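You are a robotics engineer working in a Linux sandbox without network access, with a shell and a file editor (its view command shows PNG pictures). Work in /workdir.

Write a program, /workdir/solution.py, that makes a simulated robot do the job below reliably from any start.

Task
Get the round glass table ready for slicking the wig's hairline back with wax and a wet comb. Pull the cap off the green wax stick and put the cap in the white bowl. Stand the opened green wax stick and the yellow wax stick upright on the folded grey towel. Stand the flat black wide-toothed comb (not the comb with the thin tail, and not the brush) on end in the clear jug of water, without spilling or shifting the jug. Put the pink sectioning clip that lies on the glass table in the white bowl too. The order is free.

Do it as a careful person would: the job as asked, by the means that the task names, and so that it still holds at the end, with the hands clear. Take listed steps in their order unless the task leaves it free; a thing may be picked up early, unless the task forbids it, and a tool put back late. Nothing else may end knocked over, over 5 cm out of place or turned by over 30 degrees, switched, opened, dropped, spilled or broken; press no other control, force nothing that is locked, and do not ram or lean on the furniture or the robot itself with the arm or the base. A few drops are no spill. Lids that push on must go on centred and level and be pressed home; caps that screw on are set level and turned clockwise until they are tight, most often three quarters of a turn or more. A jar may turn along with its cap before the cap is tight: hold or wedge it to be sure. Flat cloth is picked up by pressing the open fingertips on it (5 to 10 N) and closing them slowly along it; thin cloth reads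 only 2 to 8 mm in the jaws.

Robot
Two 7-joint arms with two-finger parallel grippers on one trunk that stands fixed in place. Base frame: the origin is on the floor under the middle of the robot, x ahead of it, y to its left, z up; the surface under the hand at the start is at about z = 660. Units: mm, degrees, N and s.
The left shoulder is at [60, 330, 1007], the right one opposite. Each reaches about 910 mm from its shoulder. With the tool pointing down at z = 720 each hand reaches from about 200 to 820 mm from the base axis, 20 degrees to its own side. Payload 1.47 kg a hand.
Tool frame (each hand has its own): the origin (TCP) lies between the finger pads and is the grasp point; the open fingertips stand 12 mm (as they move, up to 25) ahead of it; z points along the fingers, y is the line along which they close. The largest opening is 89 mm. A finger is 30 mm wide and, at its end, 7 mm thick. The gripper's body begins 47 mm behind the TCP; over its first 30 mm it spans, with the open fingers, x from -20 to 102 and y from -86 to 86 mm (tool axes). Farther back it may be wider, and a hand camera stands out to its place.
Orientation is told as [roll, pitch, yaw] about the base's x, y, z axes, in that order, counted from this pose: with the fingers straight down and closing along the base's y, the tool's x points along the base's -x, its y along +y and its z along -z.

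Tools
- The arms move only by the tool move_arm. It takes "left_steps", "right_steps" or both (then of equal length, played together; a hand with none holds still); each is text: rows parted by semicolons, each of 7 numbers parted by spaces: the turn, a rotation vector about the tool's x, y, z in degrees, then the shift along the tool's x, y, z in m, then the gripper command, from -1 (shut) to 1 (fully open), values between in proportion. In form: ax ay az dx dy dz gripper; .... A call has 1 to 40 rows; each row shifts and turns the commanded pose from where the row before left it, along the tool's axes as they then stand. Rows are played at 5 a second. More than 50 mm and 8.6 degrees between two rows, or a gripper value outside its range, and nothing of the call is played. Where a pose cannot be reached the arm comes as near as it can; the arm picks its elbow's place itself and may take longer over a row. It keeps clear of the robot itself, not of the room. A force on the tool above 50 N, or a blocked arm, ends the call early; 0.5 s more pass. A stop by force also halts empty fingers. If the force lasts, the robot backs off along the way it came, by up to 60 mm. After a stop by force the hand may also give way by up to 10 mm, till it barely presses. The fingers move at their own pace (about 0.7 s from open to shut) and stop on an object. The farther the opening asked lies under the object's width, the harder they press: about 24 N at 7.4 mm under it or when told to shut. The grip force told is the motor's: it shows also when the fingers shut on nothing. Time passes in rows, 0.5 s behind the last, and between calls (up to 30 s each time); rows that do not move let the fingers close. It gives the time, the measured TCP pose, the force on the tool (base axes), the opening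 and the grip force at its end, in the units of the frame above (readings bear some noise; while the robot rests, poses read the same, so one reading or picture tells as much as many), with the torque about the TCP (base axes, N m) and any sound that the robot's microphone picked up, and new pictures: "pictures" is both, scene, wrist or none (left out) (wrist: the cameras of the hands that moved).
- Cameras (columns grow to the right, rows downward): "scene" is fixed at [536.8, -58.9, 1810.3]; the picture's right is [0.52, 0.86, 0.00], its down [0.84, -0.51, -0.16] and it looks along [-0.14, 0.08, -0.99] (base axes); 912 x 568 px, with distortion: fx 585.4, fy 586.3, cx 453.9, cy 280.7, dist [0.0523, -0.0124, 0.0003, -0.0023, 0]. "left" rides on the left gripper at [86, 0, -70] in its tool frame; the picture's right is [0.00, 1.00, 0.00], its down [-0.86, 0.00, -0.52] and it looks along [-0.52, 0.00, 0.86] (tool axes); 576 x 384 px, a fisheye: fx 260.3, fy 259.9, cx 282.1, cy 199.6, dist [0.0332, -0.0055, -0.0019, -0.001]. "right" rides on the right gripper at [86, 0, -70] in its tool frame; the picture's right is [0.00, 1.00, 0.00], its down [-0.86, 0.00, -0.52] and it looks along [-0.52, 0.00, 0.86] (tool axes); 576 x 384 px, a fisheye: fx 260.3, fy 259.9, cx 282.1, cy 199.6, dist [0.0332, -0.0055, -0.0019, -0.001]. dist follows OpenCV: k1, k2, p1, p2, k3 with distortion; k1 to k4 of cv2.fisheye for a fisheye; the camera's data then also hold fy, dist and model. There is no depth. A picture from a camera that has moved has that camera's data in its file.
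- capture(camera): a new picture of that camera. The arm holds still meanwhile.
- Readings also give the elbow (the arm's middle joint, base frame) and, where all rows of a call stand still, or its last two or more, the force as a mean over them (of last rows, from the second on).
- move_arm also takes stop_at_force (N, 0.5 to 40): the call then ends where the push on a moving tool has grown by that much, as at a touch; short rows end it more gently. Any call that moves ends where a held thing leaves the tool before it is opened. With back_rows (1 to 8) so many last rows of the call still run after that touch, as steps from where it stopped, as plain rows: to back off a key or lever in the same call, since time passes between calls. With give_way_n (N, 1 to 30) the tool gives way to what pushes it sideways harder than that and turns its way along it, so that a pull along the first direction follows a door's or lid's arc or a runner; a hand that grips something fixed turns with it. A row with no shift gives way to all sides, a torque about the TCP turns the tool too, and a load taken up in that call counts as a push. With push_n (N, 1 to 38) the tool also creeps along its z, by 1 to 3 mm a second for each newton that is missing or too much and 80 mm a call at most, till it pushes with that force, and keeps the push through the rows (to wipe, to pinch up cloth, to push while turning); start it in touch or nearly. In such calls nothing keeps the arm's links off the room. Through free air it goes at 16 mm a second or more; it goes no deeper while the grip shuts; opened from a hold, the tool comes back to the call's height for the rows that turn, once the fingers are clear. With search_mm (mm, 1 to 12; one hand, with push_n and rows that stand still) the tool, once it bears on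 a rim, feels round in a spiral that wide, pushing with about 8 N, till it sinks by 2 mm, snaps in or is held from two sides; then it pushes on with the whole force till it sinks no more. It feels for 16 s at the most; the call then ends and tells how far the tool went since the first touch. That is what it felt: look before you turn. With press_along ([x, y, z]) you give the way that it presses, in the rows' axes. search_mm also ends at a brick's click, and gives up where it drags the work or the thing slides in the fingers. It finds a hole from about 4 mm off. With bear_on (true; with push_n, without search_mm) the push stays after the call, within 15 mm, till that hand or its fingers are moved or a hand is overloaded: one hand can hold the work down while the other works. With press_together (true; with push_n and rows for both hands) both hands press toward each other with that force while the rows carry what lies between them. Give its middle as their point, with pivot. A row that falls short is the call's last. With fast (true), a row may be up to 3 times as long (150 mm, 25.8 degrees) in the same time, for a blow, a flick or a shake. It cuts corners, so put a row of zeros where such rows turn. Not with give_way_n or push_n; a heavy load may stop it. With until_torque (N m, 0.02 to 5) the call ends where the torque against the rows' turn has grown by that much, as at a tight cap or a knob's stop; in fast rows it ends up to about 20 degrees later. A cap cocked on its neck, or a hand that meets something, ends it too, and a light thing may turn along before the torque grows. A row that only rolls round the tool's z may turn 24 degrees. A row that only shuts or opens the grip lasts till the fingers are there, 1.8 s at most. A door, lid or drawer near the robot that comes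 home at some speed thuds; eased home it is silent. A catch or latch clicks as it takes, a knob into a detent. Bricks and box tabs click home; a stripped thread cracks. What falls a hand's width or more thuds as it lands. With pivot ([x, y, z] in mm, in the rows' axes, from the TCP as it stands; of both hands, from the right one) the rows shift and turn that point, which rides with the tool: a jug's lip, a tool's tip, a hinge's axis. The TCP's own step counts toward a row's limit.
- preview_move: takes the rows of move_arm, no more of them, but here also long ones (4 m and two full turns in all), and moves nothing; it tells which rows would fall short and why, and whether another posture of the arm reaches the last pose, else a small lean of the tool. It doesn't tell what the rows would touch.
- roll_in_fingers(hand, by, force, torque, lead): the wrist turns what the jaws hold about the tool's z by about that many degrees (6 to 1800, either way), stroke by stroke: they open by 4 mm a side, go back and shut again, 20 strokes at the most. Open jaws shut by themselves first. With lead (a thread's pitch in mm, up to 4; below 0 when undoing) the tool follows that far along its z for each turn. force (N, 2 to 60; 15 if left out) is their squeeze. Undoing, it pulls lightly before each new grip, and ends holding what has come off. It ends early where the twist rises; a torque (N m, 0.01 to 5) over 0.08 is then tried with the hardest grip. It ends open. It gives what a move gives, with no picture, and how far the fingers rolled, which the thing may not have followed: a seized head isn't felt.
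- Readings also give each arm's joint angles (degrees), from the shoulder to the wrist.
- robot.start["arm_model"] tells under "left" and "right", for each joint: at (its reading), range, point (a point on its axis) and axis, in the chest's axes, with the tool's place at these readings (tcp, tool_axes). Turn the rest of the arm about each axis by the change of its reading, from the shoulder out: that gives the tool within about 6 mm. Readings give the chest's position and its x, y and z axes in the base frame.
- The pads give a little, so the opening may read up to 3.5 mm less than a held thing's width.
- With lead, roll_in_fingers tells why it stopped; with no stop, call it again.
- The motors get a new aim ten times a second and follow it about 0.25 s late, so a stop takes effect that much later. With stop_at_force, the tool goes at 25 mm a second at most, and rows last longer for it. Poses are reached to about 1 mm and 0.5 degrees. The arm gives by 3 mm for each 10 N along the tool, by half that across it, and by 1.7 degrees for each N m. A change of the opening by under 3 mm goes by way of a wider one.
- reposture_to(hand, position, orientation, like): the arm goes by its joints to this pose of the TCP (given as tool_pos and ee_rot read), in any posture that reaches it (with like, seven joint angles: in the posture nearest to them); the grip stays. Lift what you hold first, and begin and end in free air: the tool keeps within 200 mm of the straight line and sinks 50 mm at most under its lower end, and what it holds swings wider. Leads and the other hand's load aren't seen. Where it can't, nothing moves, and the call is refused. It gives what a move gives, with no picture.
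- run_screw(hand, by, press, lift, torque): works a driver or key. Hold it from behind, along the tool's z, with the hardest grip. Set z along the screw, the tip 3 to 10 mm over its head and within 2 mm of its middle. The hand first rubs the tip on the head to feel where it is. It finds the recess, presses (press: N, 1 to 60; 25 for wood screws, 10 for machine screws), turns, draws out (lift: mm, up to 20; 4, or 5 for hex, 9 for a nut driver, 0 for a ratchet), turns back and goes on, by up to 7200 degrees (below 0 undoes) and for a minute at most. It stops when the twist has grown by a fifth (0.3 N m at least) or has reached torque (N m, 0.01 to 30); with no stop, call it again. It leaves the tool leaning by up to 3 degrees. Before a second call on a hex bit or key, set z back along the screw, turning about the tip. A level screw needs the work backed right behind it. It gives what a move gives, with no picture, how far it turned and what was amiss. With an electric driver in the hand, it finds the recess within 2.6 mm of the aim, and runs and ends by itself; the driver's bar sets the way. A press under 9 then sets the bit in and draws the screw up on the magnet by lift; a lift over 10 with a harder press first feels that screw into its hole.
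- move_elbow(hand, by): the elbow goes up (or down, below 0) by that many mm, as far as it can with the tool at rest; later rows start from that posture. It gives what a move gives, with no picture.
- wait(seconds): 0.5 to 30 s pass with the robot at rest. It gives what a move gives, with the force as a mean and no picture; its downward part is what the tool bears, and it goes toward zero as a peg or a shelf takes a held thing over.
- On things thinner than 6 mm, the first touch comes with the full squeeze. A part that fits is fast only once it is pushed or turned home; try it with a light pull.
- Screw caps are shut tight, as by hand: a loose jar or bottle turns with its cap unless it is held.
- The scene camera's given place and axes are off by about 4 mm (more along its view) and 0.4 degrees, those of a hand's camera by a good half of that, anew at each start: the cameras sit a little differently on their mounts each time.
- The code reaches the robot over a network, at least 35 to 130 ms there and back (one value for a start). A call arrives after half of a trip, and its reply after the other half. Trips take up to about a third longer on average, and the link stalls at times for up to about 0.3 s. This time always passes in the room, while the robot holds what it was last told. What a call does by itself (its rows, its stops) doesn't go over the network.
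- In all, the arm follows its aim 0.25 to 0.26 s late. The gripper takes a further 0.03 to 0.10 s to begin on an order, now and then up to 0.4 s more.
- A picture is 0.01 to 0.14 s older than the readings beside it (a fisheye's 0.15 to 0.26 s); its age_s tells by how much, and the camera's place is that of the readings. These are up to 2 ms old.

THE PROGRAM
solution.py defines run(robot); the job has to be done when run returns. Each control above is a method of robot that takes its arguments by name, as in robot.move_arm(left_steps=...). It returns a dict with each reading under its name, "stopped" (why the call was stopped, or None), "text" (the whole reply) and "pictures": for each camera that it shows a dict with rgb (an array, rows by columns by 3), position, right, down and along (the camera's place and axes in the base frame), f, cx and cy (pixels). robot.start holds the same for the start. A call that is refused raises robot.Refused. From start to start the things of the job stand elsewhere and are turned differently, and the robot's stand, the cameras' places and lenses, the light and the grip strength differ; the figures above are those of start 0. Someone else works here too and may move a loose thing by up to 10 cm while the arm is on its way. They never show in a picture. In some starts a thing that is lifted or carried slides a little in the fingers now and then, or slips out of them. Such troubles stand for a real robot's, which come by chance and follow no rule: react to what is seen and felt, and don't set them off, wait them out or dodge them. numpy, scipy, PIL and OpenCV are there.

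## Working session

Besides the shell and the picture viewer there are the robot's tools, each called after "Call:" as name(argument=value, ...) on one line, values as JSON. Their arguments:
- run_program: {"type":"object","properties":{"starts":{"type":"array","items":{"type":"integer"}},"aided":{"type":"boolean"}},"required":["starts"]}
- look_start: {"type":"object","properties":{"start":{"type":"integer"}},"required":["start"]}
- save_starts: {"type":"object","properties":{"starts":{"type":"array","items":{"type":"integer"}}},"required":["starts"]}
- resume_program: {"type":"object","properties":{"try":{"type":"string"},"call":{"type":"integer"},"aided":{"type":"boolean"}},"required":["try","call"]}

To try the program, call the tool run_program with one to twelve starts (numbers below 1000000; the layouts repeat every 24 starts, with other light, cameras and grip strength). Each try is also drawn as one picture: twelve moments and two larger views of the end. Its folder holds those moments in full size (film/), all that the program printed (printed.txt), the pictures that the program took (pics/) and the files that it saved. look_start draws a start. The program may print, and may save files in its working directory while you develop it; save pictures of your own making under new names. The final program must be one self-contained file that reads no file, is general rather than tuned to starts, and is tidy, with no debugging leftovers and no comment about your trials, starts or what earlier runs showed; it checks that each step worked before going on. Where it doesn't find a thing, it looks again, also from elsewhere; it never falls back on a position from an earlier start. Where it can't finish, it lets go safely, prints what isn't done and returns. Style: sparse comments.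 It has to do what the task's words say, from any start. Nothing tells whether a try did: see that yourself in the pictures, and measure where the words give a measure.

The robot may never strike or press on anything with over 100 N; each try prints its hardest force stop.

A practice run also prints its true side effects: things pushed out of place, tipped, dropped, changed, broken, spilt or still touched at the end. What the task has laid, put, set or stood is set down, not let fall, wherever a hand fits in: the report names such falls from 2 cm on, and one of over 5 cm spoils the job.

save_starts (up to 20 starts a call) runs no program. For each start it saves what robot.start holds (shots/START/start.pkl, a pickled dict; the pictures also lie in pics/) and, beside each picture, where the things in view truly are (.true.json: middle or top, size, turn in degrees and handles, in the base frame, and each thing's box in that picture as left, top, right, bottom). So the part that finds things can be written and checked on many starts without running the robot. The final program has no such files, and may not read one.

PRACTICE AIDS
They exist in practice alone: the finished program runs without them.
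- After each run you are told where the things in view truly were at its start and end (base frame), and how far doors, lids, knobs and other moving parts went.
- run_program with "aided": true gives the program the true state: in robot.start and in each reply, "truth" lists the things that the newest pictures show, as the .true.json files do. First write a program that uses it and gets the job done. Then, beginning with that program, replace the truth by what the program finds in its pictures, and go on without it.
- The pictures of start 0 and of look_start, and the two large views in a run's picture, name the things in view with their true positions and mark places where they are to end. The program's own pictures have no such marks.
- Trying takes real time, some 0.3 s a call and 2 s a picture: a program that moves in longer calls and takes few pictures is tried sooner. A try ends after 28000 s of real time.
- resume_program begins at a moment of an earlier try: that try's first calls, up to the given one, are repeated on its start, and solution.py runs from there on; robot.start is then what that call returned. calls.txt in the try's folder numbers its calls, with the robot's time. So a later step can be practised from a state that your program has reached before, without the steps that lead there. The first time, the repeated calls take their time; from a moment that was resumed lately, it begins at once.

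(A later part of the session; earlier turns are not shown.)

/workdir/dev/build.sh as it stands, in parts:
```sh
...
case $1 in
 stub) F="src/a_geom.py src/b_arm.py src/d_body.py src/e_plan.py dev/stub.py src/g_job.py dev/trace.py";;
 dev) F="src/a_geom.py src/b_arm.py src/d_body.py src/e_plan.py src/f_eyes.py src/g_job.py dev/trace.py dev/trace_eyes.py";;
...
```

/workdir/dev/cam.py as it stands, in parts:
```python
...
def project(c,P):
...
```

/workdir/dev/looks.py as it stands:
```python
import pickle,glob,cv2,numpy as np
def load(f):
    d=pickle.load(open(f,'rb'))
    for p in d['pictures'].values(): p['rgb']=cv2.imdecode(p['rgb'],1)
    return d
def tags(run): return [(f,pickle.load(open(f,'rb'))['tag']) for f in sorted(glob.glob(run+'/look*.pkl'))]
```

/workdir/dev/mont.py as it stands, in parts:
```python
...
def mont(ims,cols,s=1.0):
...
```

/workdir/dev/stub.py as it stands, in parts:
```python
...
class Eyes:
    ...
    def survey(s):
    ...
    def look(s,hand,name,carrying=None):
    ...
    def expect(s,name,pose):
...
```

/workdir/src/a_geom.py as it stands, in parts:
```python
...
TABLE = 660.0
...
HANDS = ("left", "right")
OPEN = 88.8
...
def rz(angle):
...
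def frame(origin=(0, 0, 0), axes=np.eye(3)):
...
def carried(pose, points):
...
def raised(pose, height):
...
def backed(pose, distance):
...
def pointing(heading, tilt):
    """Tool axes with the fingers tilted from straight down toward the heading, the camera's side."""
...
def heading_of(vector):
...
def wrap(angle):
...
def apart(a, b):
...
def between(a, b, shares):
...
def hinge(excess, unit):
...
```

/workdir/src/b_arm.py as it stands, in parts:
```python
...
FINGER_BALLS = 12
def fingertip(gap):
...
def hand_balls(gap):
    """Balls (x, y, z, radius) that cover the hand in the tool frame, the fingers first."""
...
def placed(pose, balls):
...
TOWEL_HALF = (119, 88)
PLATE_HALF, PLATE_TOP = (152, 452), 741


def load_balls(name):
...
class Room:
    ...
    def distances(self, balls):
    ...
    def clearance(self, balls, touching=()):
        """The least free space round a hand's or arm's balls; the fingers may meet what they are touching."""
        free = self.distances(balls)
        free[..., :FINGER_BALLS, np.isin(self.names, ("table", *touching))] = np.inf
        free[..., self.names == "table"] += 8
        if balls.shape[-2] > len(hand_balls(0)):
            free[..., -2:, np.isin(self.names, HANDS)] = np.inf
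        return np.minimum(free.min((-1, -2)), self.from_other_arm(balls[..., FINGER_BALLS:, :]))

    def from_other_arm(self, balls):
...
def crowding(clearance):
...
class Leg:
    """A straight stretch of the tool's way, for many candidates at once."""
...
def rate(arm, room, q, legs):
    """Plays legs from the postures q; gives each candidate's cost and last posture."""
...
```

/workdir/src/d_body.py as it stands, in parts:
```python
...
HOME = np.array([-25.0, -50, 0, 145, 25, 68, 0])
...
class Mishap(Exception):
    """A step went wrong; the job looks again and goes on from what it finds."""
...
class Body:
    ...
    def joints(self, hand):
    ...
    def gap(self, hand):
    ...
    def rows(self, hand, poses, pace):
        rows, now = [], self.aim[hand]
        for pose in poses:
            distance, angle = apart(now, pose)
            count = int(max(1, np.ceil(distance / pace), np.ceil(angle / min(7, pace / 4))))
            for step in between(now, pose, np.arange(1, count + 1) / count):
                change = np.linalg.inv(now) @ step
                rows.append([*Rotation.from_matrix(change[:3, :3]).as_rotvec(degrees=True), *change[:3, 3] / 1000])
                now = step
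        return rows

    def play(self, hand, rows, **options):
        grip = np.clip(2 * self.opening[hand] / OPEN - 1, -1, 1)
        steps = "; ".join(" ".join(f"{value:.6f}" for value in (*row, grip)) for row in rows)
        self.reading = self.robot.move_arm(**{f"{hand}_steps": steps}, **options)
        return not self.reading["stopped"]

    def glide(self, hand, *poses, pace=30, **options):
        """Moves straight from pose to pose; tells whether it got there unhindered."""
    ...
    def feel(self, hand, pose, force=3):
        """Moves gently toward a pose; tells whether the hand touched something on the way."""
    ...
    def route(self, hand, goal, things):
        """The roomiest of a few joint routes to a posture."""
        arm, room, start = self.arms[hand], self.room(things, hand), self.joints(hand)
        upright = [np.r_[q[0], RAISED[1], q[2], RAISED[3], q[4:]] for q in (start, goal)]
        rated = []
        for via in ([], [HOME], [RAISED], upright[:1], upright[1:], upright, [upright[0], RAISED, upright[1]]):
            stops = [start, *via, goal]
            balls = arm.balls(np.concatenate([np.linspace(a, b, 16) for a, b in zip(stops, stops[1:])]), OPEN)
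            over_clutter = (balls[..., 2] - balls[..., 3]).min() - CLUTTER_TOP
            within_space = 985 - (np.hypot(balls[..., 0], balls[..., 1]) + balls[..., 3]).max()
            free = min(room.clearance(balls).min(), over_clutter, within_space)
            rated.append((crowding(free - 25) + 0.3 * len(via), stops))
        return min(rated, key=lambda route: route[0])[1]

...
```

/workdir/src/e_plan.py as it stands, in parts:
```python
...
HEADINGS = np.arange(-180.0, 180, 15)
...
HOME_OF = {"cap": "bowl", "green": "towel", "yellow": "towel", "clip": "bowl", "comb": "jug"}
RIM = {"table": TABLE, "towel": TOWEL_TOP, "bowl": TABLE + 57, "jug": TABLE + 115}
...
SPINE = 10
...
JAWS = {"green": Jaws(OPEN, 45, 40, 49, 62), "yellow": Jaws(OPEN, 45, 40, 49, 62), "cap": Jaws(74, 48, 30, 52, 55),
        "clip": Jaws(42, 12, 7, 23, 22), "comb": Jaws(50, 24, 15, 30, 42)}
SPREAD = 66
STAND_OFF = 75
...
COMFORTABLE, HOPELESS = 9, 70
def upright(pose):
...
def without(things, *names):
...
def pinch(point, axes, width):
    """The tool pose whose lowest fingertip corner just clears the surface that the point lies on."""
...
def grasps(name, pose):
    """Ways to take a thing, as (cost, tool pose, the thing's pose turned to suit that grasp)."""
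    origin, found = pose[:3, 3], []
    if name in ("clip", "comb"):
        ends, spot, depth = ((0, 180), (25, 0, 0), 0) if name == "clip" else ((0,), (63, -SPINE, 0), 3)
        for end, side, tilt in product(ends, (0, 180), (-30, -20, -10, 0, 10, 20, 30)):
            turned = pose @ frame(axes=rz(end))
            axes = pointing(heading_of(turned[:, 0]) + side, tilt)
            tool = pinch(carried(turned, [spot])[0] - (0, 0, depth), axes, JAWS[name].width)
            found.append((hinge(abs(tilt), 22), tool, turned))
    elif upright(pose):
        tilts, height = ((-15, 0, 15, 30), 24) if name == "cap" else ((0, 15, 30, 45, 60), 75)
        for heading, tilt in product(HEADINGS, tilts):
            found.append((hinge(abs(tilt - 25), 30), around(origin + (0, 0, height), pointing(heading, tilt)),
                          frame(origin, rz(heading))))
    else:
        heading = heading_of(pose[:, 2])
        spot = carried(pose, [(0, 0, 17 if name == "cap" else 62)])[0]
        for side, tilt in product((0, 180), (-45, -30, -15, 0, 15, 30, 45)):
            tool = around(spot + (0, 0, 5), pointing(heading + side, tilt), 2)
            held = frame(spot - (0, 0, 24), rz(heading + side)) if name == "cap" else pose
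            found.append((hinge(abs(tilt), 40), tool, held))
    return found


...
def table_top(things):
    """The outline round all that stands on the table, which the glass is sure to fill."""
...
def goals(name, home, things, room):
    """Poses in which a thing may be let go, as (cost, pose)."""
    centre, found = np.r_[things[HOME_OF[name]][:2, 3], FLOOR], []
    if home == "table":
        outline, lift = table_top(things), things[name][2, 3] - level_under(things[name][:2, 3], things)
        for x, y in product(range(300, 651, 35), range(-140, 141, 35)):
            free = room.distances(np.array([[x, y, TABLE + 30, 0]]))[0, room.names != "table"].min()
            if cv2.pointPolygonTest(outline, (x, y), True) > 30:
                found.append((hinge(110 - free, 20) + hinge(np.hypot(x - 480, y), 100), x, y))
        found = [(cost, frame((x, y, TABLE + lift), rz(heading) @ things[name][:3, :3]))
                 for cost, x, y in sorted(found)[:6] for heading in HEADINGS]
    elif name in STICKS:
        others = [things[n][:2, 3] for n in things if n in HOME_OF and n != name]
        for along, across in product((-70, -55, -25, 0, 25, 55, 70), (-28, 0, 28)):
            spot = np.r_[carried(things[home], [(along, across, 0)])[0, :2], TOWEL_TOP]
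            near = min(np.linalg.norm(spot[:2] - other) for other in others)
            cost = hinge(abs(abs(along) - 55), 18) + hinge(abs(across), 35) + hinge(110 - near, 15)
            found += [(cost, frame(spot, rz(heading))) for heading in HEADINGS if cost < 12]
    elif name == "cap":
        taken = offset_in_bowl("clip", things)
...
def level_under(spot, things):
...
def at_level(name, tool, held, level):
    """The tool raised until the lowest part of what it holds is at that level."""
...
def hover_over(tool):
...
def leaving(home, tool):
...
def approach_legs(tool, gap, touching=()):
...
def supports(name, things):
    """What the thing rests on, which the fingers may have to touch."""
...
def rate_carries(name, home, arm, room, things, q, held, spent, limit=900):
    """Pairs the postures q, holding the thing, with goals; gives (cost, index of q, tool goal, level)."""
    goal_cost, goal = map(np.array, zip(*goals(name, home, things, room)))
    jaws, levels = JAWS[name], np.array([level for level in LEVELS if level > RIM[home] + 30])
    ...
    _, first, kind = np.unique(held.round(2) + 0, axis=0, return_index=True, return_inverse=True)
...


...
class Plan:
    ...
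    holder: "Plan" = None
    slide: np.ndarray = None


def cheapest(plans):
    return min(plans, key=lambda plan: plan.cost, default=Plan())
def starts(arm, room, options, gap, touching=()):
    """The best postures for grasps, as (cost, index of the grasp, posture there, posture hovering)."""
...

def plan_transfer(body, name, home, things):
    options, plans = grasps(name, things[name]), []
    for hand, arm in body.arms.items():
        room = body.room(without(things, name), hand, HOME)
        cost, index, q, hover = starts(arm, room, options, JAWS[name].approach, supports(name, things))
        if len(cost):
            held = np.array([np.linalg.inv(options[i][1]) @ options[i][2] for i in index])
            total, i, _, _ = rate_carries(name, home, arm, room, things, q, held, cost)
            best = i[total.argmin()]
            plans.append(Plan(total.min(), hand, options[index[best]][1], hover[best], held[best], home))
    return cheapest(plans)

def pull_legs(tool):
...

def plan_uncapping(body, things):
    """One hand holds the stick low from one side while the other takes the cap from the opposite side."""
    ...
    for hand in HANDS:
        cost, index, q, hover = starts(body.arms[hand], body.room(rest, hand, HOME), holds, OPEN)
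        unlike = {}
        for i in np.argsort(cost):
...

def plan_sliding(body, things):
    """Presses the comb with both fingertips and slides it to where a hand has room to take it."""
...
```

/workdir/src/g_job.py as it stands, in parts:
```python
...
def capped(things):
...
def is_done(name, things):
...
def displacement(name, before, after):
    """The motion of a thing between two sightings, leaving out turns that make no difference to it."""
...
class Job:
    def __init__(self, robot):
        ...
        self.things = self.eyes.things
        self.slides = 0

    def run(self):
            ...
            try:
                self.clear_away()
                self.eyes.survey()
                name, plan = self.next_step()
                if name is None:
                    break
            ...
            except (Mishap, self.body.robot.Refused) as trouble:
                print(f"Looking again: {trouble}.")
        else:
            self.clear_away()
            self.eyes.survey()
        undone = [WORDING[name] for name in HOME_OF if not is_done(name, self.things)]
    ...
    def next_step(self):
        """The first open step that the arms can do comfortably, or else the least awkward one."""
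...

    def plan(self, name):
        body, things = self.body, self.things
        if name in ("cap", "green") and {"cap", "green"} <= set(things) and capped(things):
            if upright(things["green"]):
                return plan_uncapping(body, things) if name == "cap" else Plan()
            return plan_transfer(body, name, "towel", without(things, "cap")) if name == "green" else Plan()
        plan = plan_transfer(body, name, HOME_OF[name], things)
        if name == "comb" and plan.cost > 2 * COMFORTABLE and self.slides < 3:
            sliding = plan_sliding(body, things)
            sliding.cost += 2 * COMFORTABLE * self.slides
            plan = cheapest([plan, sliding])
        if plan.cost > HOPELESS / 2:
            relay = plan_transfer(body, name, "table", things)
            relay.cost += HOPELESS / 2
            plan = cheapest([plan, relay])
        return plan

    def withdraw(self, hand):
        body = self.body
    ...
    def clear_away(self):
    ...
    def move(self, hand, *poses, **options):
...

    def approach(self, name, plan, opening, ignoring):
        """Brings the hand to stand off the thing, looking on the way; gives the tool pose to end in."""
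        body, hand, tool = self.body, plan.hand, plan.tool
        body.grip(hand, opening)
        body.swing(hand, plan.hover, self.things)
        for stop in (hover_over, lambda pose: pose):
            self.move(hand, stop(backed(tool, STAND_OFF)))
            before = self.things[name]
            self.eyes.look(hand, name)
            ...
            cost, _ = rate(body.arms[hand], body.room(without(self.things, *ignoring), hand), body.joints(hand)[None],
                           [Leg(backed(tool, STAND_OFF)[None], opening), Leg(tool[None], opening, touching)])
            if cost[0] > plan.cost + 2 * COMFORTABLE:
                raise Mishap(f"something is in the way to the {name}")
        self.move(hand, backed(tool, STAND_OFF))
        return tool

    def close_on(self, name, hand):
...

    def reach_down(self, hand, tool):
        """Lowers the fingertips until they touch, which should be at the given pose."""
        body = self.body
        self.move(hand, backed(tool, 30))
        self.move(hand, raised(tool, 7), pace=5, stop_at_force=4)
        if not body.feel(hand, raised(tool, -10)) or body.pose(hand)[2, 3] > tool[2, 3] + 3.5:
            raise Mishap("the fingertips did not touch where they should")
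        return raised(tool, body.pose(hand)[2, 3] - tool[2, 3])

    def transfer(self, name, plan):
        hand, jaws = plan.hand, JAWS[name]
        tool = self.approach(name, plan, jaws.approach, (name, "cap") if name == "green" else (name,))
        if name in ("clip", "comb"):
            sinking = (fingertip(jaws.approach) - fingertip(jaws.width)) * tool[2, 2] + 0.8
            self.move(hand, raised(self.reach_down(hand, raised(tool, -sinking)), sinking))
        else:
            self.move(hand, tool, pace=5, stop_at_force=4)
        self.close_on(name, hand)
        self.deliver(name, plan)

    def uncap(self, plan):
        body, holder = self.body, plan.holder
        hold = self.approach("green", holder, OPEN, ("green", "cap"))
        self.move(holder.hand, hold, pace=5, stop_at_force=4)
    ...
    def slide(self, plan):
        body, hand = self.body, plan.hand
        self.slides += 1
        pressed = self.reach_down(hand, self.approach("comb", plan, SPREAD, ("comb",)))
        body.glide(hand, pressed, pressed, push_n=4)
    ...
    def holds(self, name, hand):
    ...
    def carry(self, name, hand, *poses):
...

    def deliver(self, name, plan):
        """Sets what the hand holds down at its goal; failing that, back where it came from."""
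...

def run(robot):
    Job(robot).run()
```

View /workdir/out/m.png

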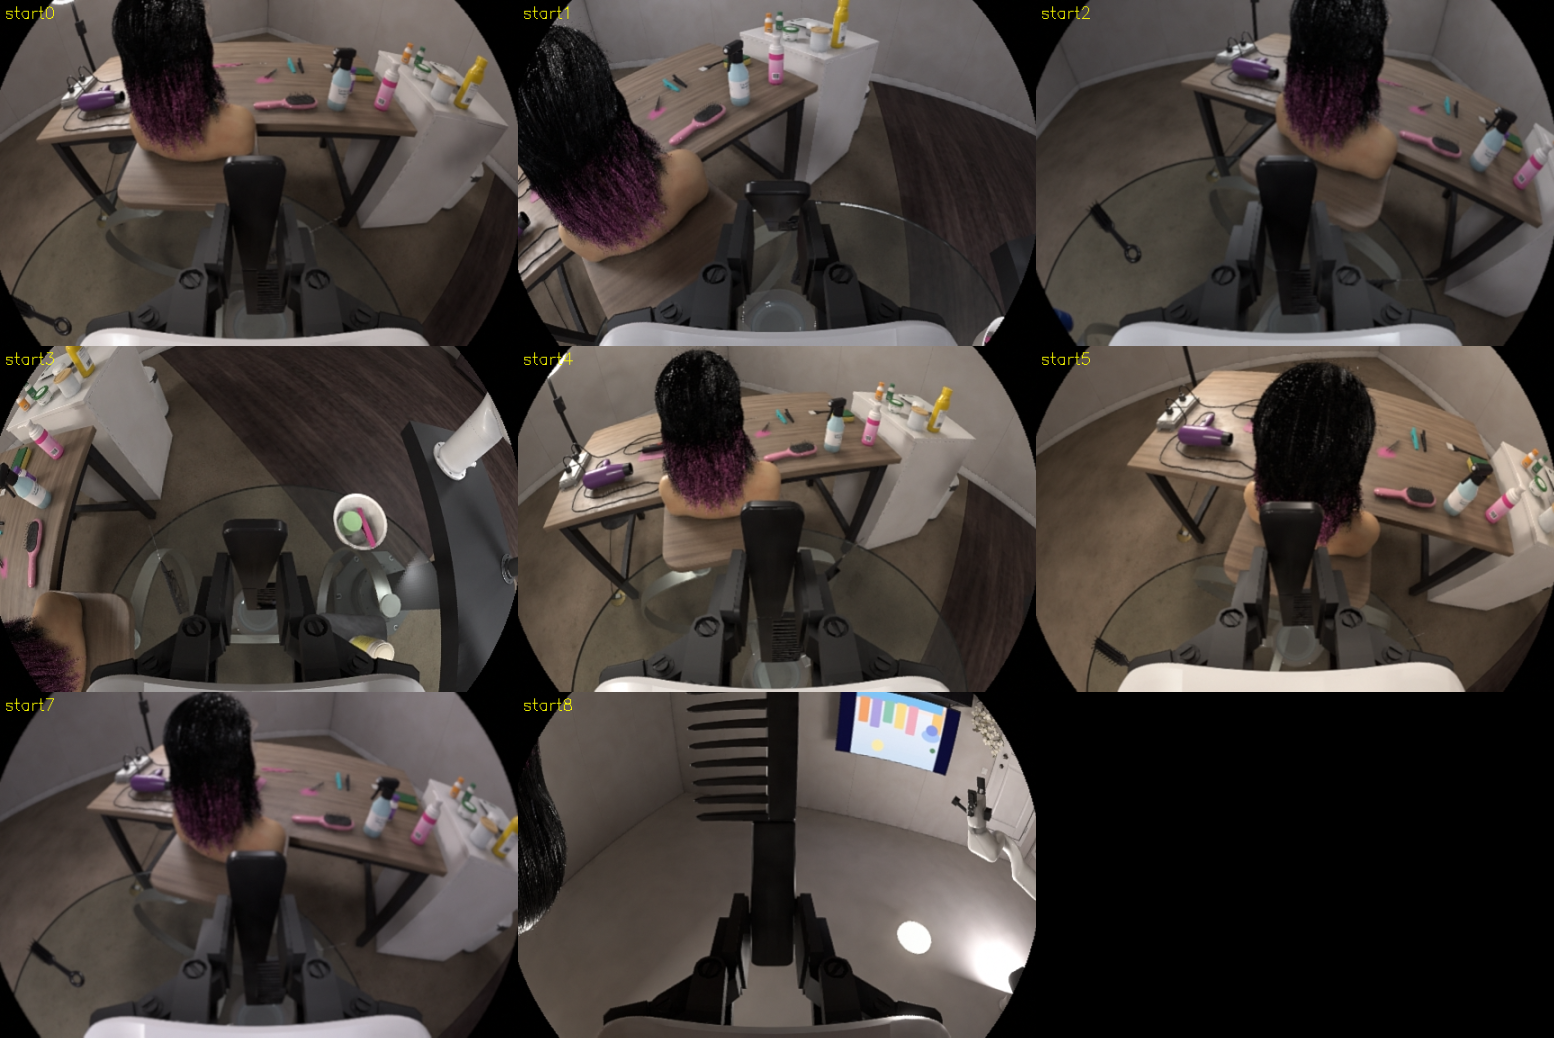

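```bash
cd /workdir; python - <<'E'
import sys;sys.path.insert(0,'dev')
from looks import *;from mont import mont
from cam import project
exec(''.join(open(f).read() for f in ['src/a_geom.py']))
ims=[]
for run in ['runs/008_start0','runs/009_start5','runs/009_start7','runs/009_start1']:
    d=load(run+'/look00.pkl')
    for cam in ('scene','left'):
        c=d['pictures'][cam]
        X,Y=np.meshgrid(np.arange(1400,100,-3.),np.arange(800,-900,-3.),indexing='ij')
        uv=project(c,np.stack([X,Y,0*X+660],-1)).astype(np.float32)
        im=cv2.remap(c['rgb'],uv[...,0],uv[...,1],cv2.INTER_CUBIC)[...,::-1].copy()
        im=(255*(im/255.)**.7).astype(np.uint8)
        for r in (800,900,1000,1100): cv2.circle(im,(int(800/3),int(1400/3)),int(r/3),(0,255,255),1)
        ims.append(im)
cv2.imwrite('out/m.png',mont(ims[0::2]+ims[1::2],4,.75))
E
```

```text
(no output)
```

View /workdir/out/m.png

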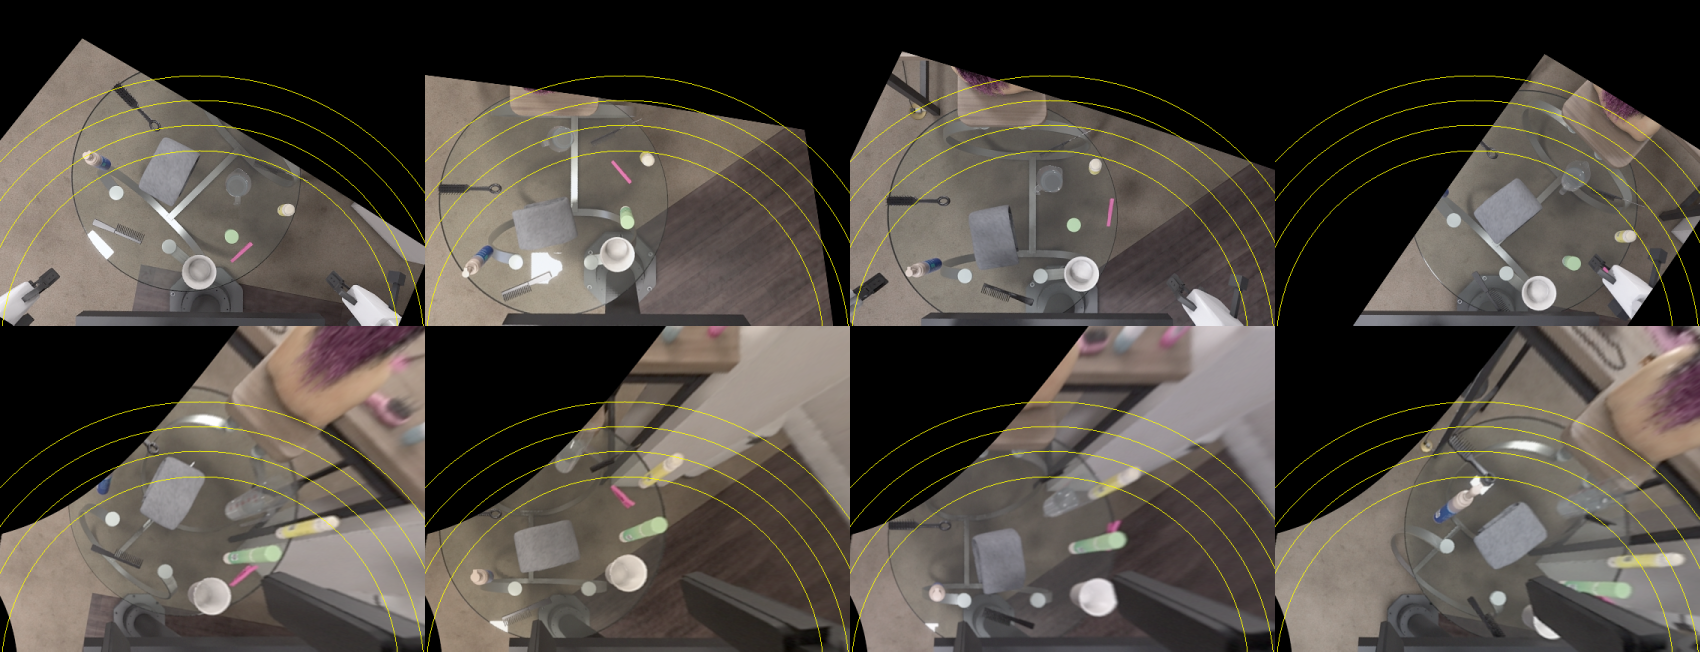

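```bash
cd /workdir; python - <<'E'
s=open('src/b_arm.py').read()
s=s.replace('''        return np.minimum(free.min((-1, -2)), self.from_other_arm(balls[..., FINGER_BALLS:, :]))
''','''        in_space = WORK_SPACE - np.hypot(balls[..., 0], balls[..., 1]) - balls[..., 3]
        return np.min([free.min((-1, -2)), in_space.min(-1), self.from_other_arm(balls[..., FINGER_BALLS:, :])], 0)
''')
s=s.replace("PLATE_HALF, PLATE_TOP = (152, 452), 741\n","PLATE_HALF, PLATE_TOP = (152, 452), 741\nWORK_SPACE = 1000\n")
open('src/b_arm.py','w').write(s)

s=open('src/d_body.py').read()
s=s.replace('''            within_space = 985 - (np.hypot(balls[..., 0], balls[..., 1]) + balls[..., 3]).max()
            free = min(room.clearance(balls).min(), over_clutter, within_space)
''','''            free = min(room.clearance(balls).min(), over_clutter)
''')
s=s.replace('''    def play(self, hand, rows, **options):
        grip = np.clip(2 * self.opening[hand] / OPEN - 1, -1, 1)
        steps = "; ".join(" ".join(f"{value:.6f}" for value in (*row, grip)) for row in rows)
        self.reading = self.robot.move_arm(**{f"{hand}_steps": steps}, **options)
        return not self.reading["stopped"]
''','''    def steps(self, hand, rows):
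        grip = np.clip(2 * self.opening[hand] / OPEN - 1, -1, 1)
        return {f"{hand}_steps": "; ".join(" ".join(f"{value:.6f}" for value in (*row, grip)) for row in rows)}

    def can_follow(self, hand, *poses):
        rows = next(rows for pace in (40, 60, 90, 140, 400) if len(rows := self.rows(hand, poses, pace)) <= 40)
        return "fall short" not in self.robot.preview_move(**self.steps(hand, rows))["text"]

    def play(self, hand, rows, **options):
        self.reading = self.robot.move_arm(**self.steps(hand, rows), **options)
        return not self.reading["stopped"]
''')
s=s.replace("np.ceil(angle / min(7, pace / 4))","np.ceil(4 * angle / pace)")
open('src/d_body.py','w').write(s)

s=open('src/e_plan.py').read()
s=s.replace('''        ends, spot, depth = ((0, 180), (25, 0, 0), 0) if name == "clip" else ((0,), (63, -SPINE, 0), 3)
        for end, side, tilt in product(ends, (0, 180), (-30, -20, -10, 0, 10, 20, 30)):
            turned = pose @ frame(axes=rz(end))
            axes = pointing(heading_of(turned[:, 0]) + side, tilt)
            tool = pinch(carried(turned, [spot])[0] - (0, 0, depth), axes, JAWS[name].width)
            found.append((hinge(abs(tilt), 22), tool, turned))
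''','''        spots = [(0, 0, (25, 0, 0)), (0, 180, (25, 0, 0))] if name == "clip" else [
            (cost, 0, (along, -SPINE, 0)) for cost, along in ((0, 63), (5, 45), (5, 86))]
        for (cost, end, spot), side, tilt in product(spots, (0, 180), (-30, -20, -10, 0, 10, 20, 30)):
            turned = pose @ frame(axes=rz(end))
            axes = pointing(heading_of(turned[:, 0]) + side, tilt)
            under = carried(turned, [spot])[0] - (0, 0, 3 * (name == "comb"))
            found.append((cost + hinge(abs(tilt), 22), pinch(under, axes, JAWS[name].width), turned))
''')
s=s.replace('''        outline, lift = table_top(things), things[name][2, 3] - level_under(things[name][:2, 3], things)
        for x, y in product(range(300, 651, 35), range(-140, 141, 35)):
            free = room.distances(np.array([[x, y, TABLE + 30, 0]]))[0, room.names != "table"].min()
            if cv2.pointPolygonTest(outline, (x, y), True) > 30:
                found.append((hinge(110 - free, 20) + hinge(np.hypot(x - 480, y), 100), x, y))
        found = [(cost, frame((x, y, TABLE + lift), rz(heading) @ things[name][:3, :3]))
                 for cost, x, y in sorted(found)[:6] for heading in HEADINGS]
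''','''        outline, axes = table_top(things), things[name][:3, :3] if name == "comb" else np.eye(3)
        for x, y in product(range(250, 701, 35), range(-385, 386, 35)):
            free = room.distances(np.array([[x, y, TABLE + 30, 0]]))[0, room.names != "table"].min()
            inside = cv2.pointPolygonTest(outline, (x, y), True)
            found.append((hinge(100 - free, 20) + hinge(30 - inside, 8) + hinge(np.hypot(x - 480, y), 90), x, y))
        found = [(cost, frame((x, y, TABLE + 3 * (name == "comb")), rz(heading) @ axes))
                 for cost, x, y in sorted(found)[:8] for heading in HEADINGS]
        found = [(cost + crowding(room.distances(placed(pose, load_balls(name)))[:, 1:].min() + 15), pose)
                 for cost, pose in found]
''')
s=s.replace('''def plan_transfer(body, name, home, things):
    options, plans = grasps(name, things[name]), []
    for hand, arm in body.arms.items():
        room = body.room(without(things, name), hand, HOME)
        cost, index, q, hover = starts(arm, room, options, JAWS[name].approach, supports(name, things))
''','''def under_plate(name, pose):
    balls = placed(pose, load_balls(name))
    return (balls[..., 0] - balls[..., 3]).min(-1) < PLATE_HALF[0] + 12


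def warned(options, hand, failures):
    """Makes grasps dearer that are like ones which went wrong."""
    for cost, tool, held in options:
        for failed_hand, failed in failures:
            distance, angle = apart(tool, failed)
            cost += COMFORTABLE * (distance < 14 and angle < 45) * (1 + (failed_hand == hand and angle < 8))
        yield cost, tool, held


def plan_transfer(body, name, home, things, failures=()):
    plans = []
    for hand, arm in () if under_plate(name, things[name]) else body.arms.items():
        room = body.room(without(things, name), hand, HOME)
        options = list(warned(grasps(name, things[name]), hand, failures))
        cost, index, q, hover = starts(arm, room, options, JAWS[name].approach, supports(name, things))
''')
s=s.replace('''def plan_uncapping(body, things):''','''def plan_uncapping(body, things, failures):''')
s=s.replace('''        cost, index, q, hover = starts(body.arms[hand], body.room(rest, hand, HOME), holds, OPEN)
''','''        options = list(warned(holds, hand, failures))
        cost, index, q, hover = starts(body.arms[hand], body.room(rest, hand, HOME), options, OPEN)
''')
i=s.index('def plan_sliding')
s=s[:i]+'''def slides(body, things):
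    """Where the comb can be slid to, as (cost, its pose there, its turn), the most promising first."""
    comb, outline, room = things["comb"], table_top(things), body.room(without(things, "comb"), "left", HOME)
    moves = np.array(list(product(range(-150, 151, 25), range(-150, 151, 25), range(-90, 91, 15))), float)
    ends = frame(comb[:3, 3] + moves * (1, 1, 0), rz(moves[:, 2]) @ comb[:3, :3])
    lying = placed(np.array(between(comb, ends, np.linspace(0, 1, 6))), load_balls("comb"))
    free = room.distances(lying)[..., ~np.isin(room.names, ("table", "plate"))].min((-1, -2))
    inside = [min(cv2.pointPolygonTest(outline, tuple(tip), True) for tip in tips) for tips in lying[-1, :, ::3, :2]]
    keep = (free.min(0) > min(12, free[0, 0] - 1)) & (np.array(inside) > -25) & (np.abs(moves).sum(1) > 35)
    keep &= ~under_plate("comb", ends @ frame((0, 0, 0)) - frame((10, 0, 0), np.zeros((3, 3))))
    ends, moves = ends[keep], moves[keep]
    takes = [np.linalg.inv(comb) @ tool for cost, tool, _ in grasps("comb", comb) if cost < 1]
    space = np.max([room.clearance(placed(ends @ take, hand_balls(JAWS["comb"].approach))) for take in takes], 0)
    cost = crowding(space - 15) + hinge(np.hypot(*moves.T[:2]), 120) + hinge(np.abs(moves[:, 2]), 60)
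    order = np.argsort(cost)
    return cost[order], ends[order], moves[order, 2]


def plan_sliding(body, things, failures):
    """Presses the comb with both fingertips and slides it to where a hand can take it to the jug."""
    comb, presses, tried, plans = things["comb"], [], [], []
    for along, side, tilt in product((-55, -25, 0, 25, 55), (-90, 90), (-35, -22, -10, 10, 22, 35)):
        axes = pointing(heading_of(comb[:, 0]) + side, tilt)
        corner = axes @ (-14 * np.sign(tilt), 0, fingertip(SPREAD))
        spot = carried(comb, [(along, -SPINE, 0)])[0] + (0, 0, 3)
        presses.append((hinge(abs(tilt), 30) + hinge(abs(along), 45), frame(spot - corner, axes), None))
    rooms = {hand: body.room(without(things, "comb"), hand, HOME) for hand in HANDS}
    begun = {hand: starts(body.arms[hand], rooms[hand], list(warned(presses, hand, failures)), SPREAD) for hand in HANDS}
    for promise, end, angle in zip(*slides(body, things)):
        if len(tried) == 5 or promise > cheapest(plans).cost - COMFORTABLE:
            break
        if any(abs(angle - other) < 40 and apart(end, pose)[0] < 90 for other, pose in tried):
            continue
        tried.append((angle, end))
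        later = plan_transfer(body, "comb", "jug", {**things, "comb": end}).cost
        for hand, (cost, index, q, hover) in begun.items():
            if len(cost):
                tools = np.array([presses[i][1] for i in index])
                slid = end @ np.linalg.inv(comb) @ tools
                legs = [Leg(slid, SPREAD, steps=5), *approach_legs(slid, SPREAD)[1:]]
                total = rate(body.arms[hand], rooms[hand], q, legs)[0] + cost + later
                k = total.argmin()
                plans.append(Plan(total[k], hand, tools[k], hover[k], slide=slid[k]))
    return cheapest(plans)
'''
s=s.replace('''    keep &= ~under_plate("comb", ends @ frame((0, 0, 0)) - frame((10, 0, 0), np.zeros((3, 3))))
''','''    keep &= ~under_plate("comb", frame((-10, 0, 0)) @ ends)
''')
s=s.replace('''    """Pairs the postures q, holding the thing, with goals; gives (cost, index of q, tool goal, level)."""''','''    """Pairs the postures q, holding the thing, with goals; gives (cost, index of q, tool goal, level)."""''')
s=s.replace('''    slide: np.ndarray = None

''','''    slide: np.ndarray = None
    way: tuple = ()

''')
s=s.replace('''            total, i, _, _ = rate_carries(name, home, arm, room, things, q, held, cost)
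            best = i[total.argmin()]
            plans.append(Plan(total.min(), hand, options[index[best]][1], hover[best], held[best], home))
''','''            total, i, _, _ = rate_carries(name, home, arm, room, things, q, held, cost)
            best = i[total.argmin()]
            plans.append(Plan(total.min(), hand, options[index[best]][1], hover[best], held[best], home))
''').replace("    way: tuple = ()\n","")
open('src/e_plan.py','w').write(s)

s=open('src/g_job.py').read()
s=s.replace("        self.slides = 0\n","        self.failures = []\n")
s=s.replace('''            try:
                self.clear_away()
                self.eyes.survey()
                name, plan = self.next_step()''','''            plan = Plan()
            try:
                self.clear_away()
                self.eyes.survey()
                name, plan = self.next_step()''')
s=s.replace('''                print(f"Looking again: {trouble}.")
''','''                print(f"Looking again: {trouble}.")
                if plan.hand:
                    self.failures.append(((plan.holder or plan).hand, (plan.holder or plan).tool))
''')
i=s.index('    def plan(self, name):');j=s.index('    def withdraw')
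s=s[:i]+'''    def plan(self, name):
        body, things, failures = self.body, self.things, self.failures
        if name in ("cap", "green") and {"cap", "green"} <= set(things) and capped(things):
            if upright(things["green"]):
                return plan_uncapping(body, things, failures) if name == "cap" else Plan()
            return plan_transfer(body, name, "table", without(things, "cap"), failures) if name == "green" else Plan()
        plan = plan_transfer(body, name, HOME_OF[name], things, failures)
        if name == "comb" and plan.cost > 2 * COMFORTABLE:
            detour = plan_sliding(body, things, failures)
            detour.cost += COMFORTABLE
            return cheapest([plan, detour])
        if plan.cost > HOPELESS / 2:
            detour = plan_transfer(body, name, "table", things, failures)
            detour.cost += HOPELESS / 2
            return cheapest([plan, detour])
        return plan

'''+s[j:]
i=s.index('    def reach_down');j=s.index('    def uncap')
s=s[:i]+'''    def reach_down(self, hand, tool):
        """Lowers the fingertips until they touch, which should be at the given pose."""
        body = self.body
        self.move(hand, raised(tool, 7), pace=5, stop_at_force=4)
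        if not body.feel(hand, raised(tool, -10)) or abs(body.pose(hand)[2, 3] - tool[2, 3]) > 3.5:
            raise Mishap("the fingertips did not touch where they should")
        return raised(tool, body.pose(hand)[2, 3] - tool[2, 3])

    def transfer(self, name, plan):
        hand, jaws = plan.hand, JAWS[name]
        tool = self.approach(name, plan, jaws.approach)
        if name in ("clip", "comb"):
            sinking = (fingertip(jaws.approach) - fingertip(jaws.width)) * tool[2, 2] + 0.8
            self.move(hand, raised(self.reach_down(hand, raised(tool, -sinking)), sinking))
        else:
            self.move(hand, tool, pace=5, stop_at_force=4)
        self.close_on(name, hand)
        self.deliver(name, plan)

'''+s[j:]
s=s.replace('''    def approach(self, name, plan, opening, ignoring):
        """Brings the hand to stand off the thing, looking on the way; gives the tool pose to end in."""
        body, hand, tool = self.body, plan.hand, plan.tool
''','''    def approach(self, name, plan, opening):
        """Brings the hand close to the thing, looking on the way; gives the tool pose to end in."""
        body, hand, tool = self.body, plan.hand, plan.tool
        ignoring = (name, "cap") if name == "green" and "cap" in self.things and capped(self.things) else (name,)
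''')
s=s.replace('''        for stop in (hover_over, lambda pose: pose):
            self.move(hand, stop(backed(tool, STAND_OFF)))
''','''        for stop in range(3):
            stops = hover_over(backed(tool, STAND_OFF)), backed(tool, STAND_OFF), backed(tool, 35), tool
            if stop == 0 and not body.can_follow(hand, *stops):
                raise Mishap(f"the {name} cannot be reached that way")
            self.move(hand, stops[stop], pace=(30, 30, 12)[stop])
''')
s=s.replace('''[Leg(backed(tool, STAND_OFF)[None], opening), Leg(tool[None], opening, touching)])''','''[Leg(backed(tool, 35 if stop == 2 else STAND_OFF)[None], opening, touching),
                            Leg(tool[None], opening, touching)])''')
s=s.replace('''        self.move(hand, backed(tool, STAND_OFF))
        return tool
''','''        self.move(hand, backed(tool, 35))
        return tool
''')
s=s.replace('''self.approach("green", holder, OPEN, ("green", "cap"))''','''self.approach("green", holder, OPEN)''')
s=s.replace('''        self.slides += 1
        pressed = self.reach_down(hand, self.approach("comb", plan, SPREAD, ("comb",)))''','''        pressed = self.reach_down(hand, self.approach("comb", plan, SPREAD))''')
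i=s.index('    def deliver');j=s.index('def run(robot)')
s=s[:i]+'''    def way_to(self, name, hand, held, home, things):
        """The best way to a goal that the arm can really follow, as (lifted, over the goal, at the goal)."""
        body = self.body
        cost, _, tools, levels = rate_carries(name, home, body.arms[hand], body.room(without(things, name), hand),
                                              things, body.joints(hand)[None], held[None], np.zeros(1), 500)
        for _ in range(12):
            k = cost.argmin()
            way = at_level(name, body.aim[hand], held, levels[k]), at_level(name, tools[k], held, levels[k]), tools[k]
            if cost[k] > HOPELESS:
                break
            if body.can_follow(hand, *way, leaving(home, tools[k])):
                return way
            cost += COMFORTABLE * np.exp(-apart(tools[k], tools)[1] / 30) + HOPELESS * (np.arange(len(cost)) == k)
        return None

    def deliver(self, name, plan):
        """Sets what the hand holds down at its goal; failing that, on a free part of the table."""
        body, hand, held = self.body, plan.hand, plan.held
        known = {**self.things, name: body.aim[hand] @ held}
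        for home in [plan.home] * 3 + ["table"] * 2:
            known.update(self.things)
            way = self.way_to(name, hand, held, home, known)
            if not way or not self.carry(name, hand, *way[:2]):
                continue
            tool = way[2]
            if home != "table":
                self.eyes.look(hand, home, carrying=(name, body.pose(hand) @ held))
                if home not in self.things:
                    continue
                motion, size = displacement(home, known[home], self.things[home])
                if size > 12:
                    continue
                tool = motion @ tool
            if self.set_down(name, hand, held, home, tool):
                if home != plan.home:
                    raise Mishap(f"the {name} was put on the table for another try")
                return
            self.carry(name, hand, way[1])
        body.feel(hand, raised(body.aim[hand], TABLE - body.aim[hand][2, 3]))
        self.let_go(name, hand, "table")
        raise Mishap(f"the {name} had to be put down where it was")

    def set_down(self, name, hand, held, home, tool):
        body = self.body
        self.carry(name, hand, raised(tool, max(body.aim[hand][2, 3] - tool[2, 3], 0)),
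                   at_level(name, tool, held, RIM[home] + 25))
        touched = body.feel(hand, raised(tool, -25), force=2.5)
        if not self.holds(name, hand):
            raise Mishap(f"the {name} slipped out of the fingers")
        if not touched or body.pose(hand)[2, 3] - tool[2, 3] > (35 if home == "bowl" else 25):
            return False
        self.eyes.expect(name, body.pose(hand) @ held)
        self.let_go(name, hand, home)
        return True

    def let_go(self, name, hand, home):
        self.body.grip(hand, JAWS[name].release)
        away = leaving(home, self.body.aim[hand])
        self.body.glide(hand, away, pace=8)
        self.body.glide(hand, hover_over(away))


'''+s[j:]
open('src/g_job.py','w').write(s)
E
cat > dev/trace.py <<'E'
# ---------------------------------------------------------------- DEV: tracing
import builtins as _b, pickle as _pk2
_LOG=open('log.txt','w',buffering=1); _MOVES=open('moves.pkl','wb',buffering=0)
def print(*a):
    _b.print(*a,file=_LOG)
    if not str(a[0]).startswith(('   ','t')): _b.print(*a)
def _trace():
    play,ns,sw,gl,cf=Body.play,Job.next_step,Body.swing,Body.glide,Body.can_follow
    def play2(s,hand,rows,**o):
        ok=play(s,hand,rows,**o);r=s.reading
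        extra=[l[-110:] for l in r['text'].split('\n') if 'heard' in l or 'reach' in l]
        st=(r['stopped'] or '')
        if not ok or extra: print('   t%.0f %s %s gap %.1f %s %s'%(r['time'],hand[0],np.round(r[hand+'_tool_pos']),s.gap(hand),'touch' if 'as much as was asked' in st else st[:150],extra or ''))
        return ok
    def gl2(s,hand,*poses,**o):
        q,aim=s.joints(hand),s.aim[hand];ok=gl(s,hand,*poses,**o)
        _pk2.dump((hand,q,aim,poses,o,s.joints(hand),ok),_MOVES)
        return ok
    def cf2(s,hand,*poses):
        ok=cf(s,hand,*poses)
        if not ok: print('   cannot follow',hand,s.joints(hand).round());_pk2.dump((hand,s.joints(hand),s.aim[hand],poses,'preview',None,ok),_MOVES)
        return ok
    def ns2(s):
        n,p=ns(s)
        if n: print('t%.0f STEP %s %s cost %.1f %s'%(s.body.reading['time'],n,p.hand,p.cost,'slide' if p.slide is not None else p.home))
        return n,p
    def sw2(s,hand,goal,things):
        sw(s,hand,goal,things)
        if np.abs(s.joints(hand)-goal).max()>12: print('   swing off',hand,goal.round(),s.joints(hand).round())
    Body.play,Job.next_step,Body.swing,Body.glide,Body.can_follow=play2,ns2,sw2,gl2,cf2
_trace()
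E
cat > dev/plantest.py <<'E'
import pickle,time,sys,glob
import layouts_db as L
exec(''.join(open(f).read()+'\n' for f in ['src/a_geom.py','src/b_arm.py','src/d_body.py','src/e_plan.py','src/g_job.py']),globals())
class R: pass
def desc(T): 
    t=np.degrees(np.arctan2(T[2,0],-T[2,2])); return '%4d/%3d'%(heading_of(np.cross(T[:3,1],[0,0,-1])),t)
for i in map(int,sys.argv[1:]):
    r=R();r.start=pickle.load(open(f'shots/{i}/start.pkl','rb'));b=Body(r);th=L.things(i,globals());out=[];t0=time.time()
    j=Job.__new__(Job);j.body=b;j.things=th;j.failures=[]
    for _ in range(9):
        name,p=j.next_step()
        if name is None: break
        if p.slide is not None:
            new=p.slide@np.linalg.inv(p.tool)@th['comb']
            out.append('slide %s %.1f by %s %d'%(p.hand[0],p.cost,(new-th['comb'])[:2,3].round(),wrap(heading_of(new[:,0])-heading_of(th['comb'][:,0]))));th['comb']=new;continue
        arm=b.arms[p.hand];room=b.room(without(th,name),p.hand,HOME)
        _,q=rate(arm,room,p.hover[None],[Leg(backed(p.tool,75)[None],50),Leg(p.tool[None],50)]+(pull_legs(p.tool[None]) if p.holder else []))
        c,_,tool,lev=rate_carries(name,p.home,arm,room,th,q,p.held[None],np.zeros(1));k=c.argmin()
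        th[name]=tool[k]@p.held
        out.append('%s%s %s %.1f'%(name[:4],'*' if p.home=='table' else '',p.hand[0],p.cost)+(' %s>%s'%(desc(p.tool),desc(tool[k])) if name=='comb' else ''))
    print('%2d'%i,' | '.join(out),[n for n in HOME_OF if not is_done(n,th)],'%.0fs'%(time.time()-t0),flush=True)
E
export OMP_NUM_THREADS=1 OPENBLAS_NUM_THREADS=1; (python dev/plantest.py 0 1 2 3 4 5 6 7 8 9 10 11 > out/p1.txt 2>&1 & python dev/plantest.py 12 13 14 15 16 17 18 19 20 21 22 23 > out/p2.txt 2>&1; wait); cat out/p1.txt out/p2.txt
```

```text
 0 cap r 2.2 | gree l 0.0 | yell r 1.4 | clip l 1.2 | comb l 0.2   68/-10> -45/ 70 [] 14s
 1 cap l 1.9 | gree l 0.0 | yell r 0.0 | clip r 2.7 | slide l 9.6 by [25.  0.] 15 | comb r 0.2   50/-10> -90/ 70 [] 21s
 2 cap l 1.6 | gree l 0.0 | yell r 0.5 | clip r 1.3 | slide r 9.9 by [50. 25.] -15 | comb r 0.3   93/-10>  45/ 70 [] 19s
 3 cap l 5.3 | gree l 0.0 | yell r 0.3 | clip r 7.5 | comb l 7.6   88/-10> -90/ 90 [] 16s
 4 cap l 1.5 | gree l 0.0 | yell r 0.0 | clip r 1.2 | comb l 0.7 -149/-10> -60/ 70 [] 15s
 5 cap l 1.4 | gree l 0.0 | yell r 0.0 | clip r 2.0 | comb l 2.2  -68/-20>  15/ 60 [] 19s
 6 cap l 1.4 | gree l 0.0 | yell r 0.0 | clip r 1.2 | slide r 11.1 by [ 75. -50.] 30 | comb r 1.3   49/ 10>-119/-90 [] 33s
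 7 cap l 2.3 | gree l 0.0 | yell r 0.3 | clip l 1.5 | slide r 10.1 by [ 50. -25.] 15 | comb r 0.7   86/ 10> -90/-90 [] 25s
 8 cap l 1.8 | gree l 0.0 | yell r 0.3 | clip r 5.4 | slide l 12.5 by [50.  0.] -15 | comb r 3.1   35/  0>-119/-100 [] 22s
 9 cap l 2.9 | gree l 0.0 | yell r 0.8 | clip r 1.5 | comb l 1.9  -48/-10>  74/ 70 [] 15s
10 cap l 1.7 | gree l 0.0 | yell r 0.0 | clip l 1.3 | comb l 0.9  118/-10>  15/ 70 [] 18s
11 cap l 6.4 | gree r 0.0 | yell r 0.0 | clip r 1.5 | slide r 10.4 by [50.  0.] -15 | comb r 0.8   37/ 10> -90/-90 [] 19s
12 cap l 4.0 | gree l 0.0 | yell l 0.5 | clip r 1.2 | comb l 1.1   74/-10>  15/ 90 [] 16s
13 cap l 1.4 | gree l 0.0 | yell r 0.0 | clip l 1.3 | comb l 3.1  -82/  0>  60/ 80 [] 18s
14 cap l 1.4 | gree l 0.0 | yell r 1.1 | clip l 1.4 | comb r 7.7   67/  0>-105/-100 [] 18s
15 cap l 1.6 | gree l 0.0 | yell l 0.0 | clip l 1.4 | comb r 5.7   76/ 10> -90/-90 [] 19s
16 cap r 3.6 | gree l 0.0 | yell r 0.0 | clip r 1.4 | comb l 2.5  -49/-20>  15/ 80 [] 20s
17 cap l 4.2 | gree l 0.0 | clip l 1.4 | comb l 6.5  -44/  0>  15/ 80 | yell* r 36.1 | yell l 2.0 [] 33s
18 cap l 3.5 | gree l 0.0 | yell r 0.3 | clip r 1.6 | comb r 0.4  -69/-10>  45/ 70 [] 17s
19 cap l 1.4 | gree l 0.0 | yell r 0.2 | clip r 1.2 | slide r 10.5 by [50. -0.] 15 | comb l 1.0 -105/-10> -29/ 70 [] 21s
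20 cap l 1.4 | gree l 0.0 | yell r 0.1 | clip l 1.2 | slide r 13.8 by [25.  0.] -15 | comb l 3.3   71/-29> -45/ 50 [] 20s
21 cap l 2.6 | gree l 0.0 | yell r 0.8 | clip r 1.2 | comb l 13.9 -113/ 10> -74/110 [] 19s
22 cap l 3.4 | gree l 0.0 | yell r 0.0 | clip l 1.4 | comb r 2.8  102/ 10>-150/-90 [] 17s
23 cap l 1.4 | gree l 0.0 | yell r 1.2 | clip r 1.4 | slide r 23.6 by [  50. -150.] 15 | comb l 2.8  113/ 20>-119/-80 [] 22s
```

```bash
cd /workdir; dev/build.sh stub
```

```text
1117 solution.py
```

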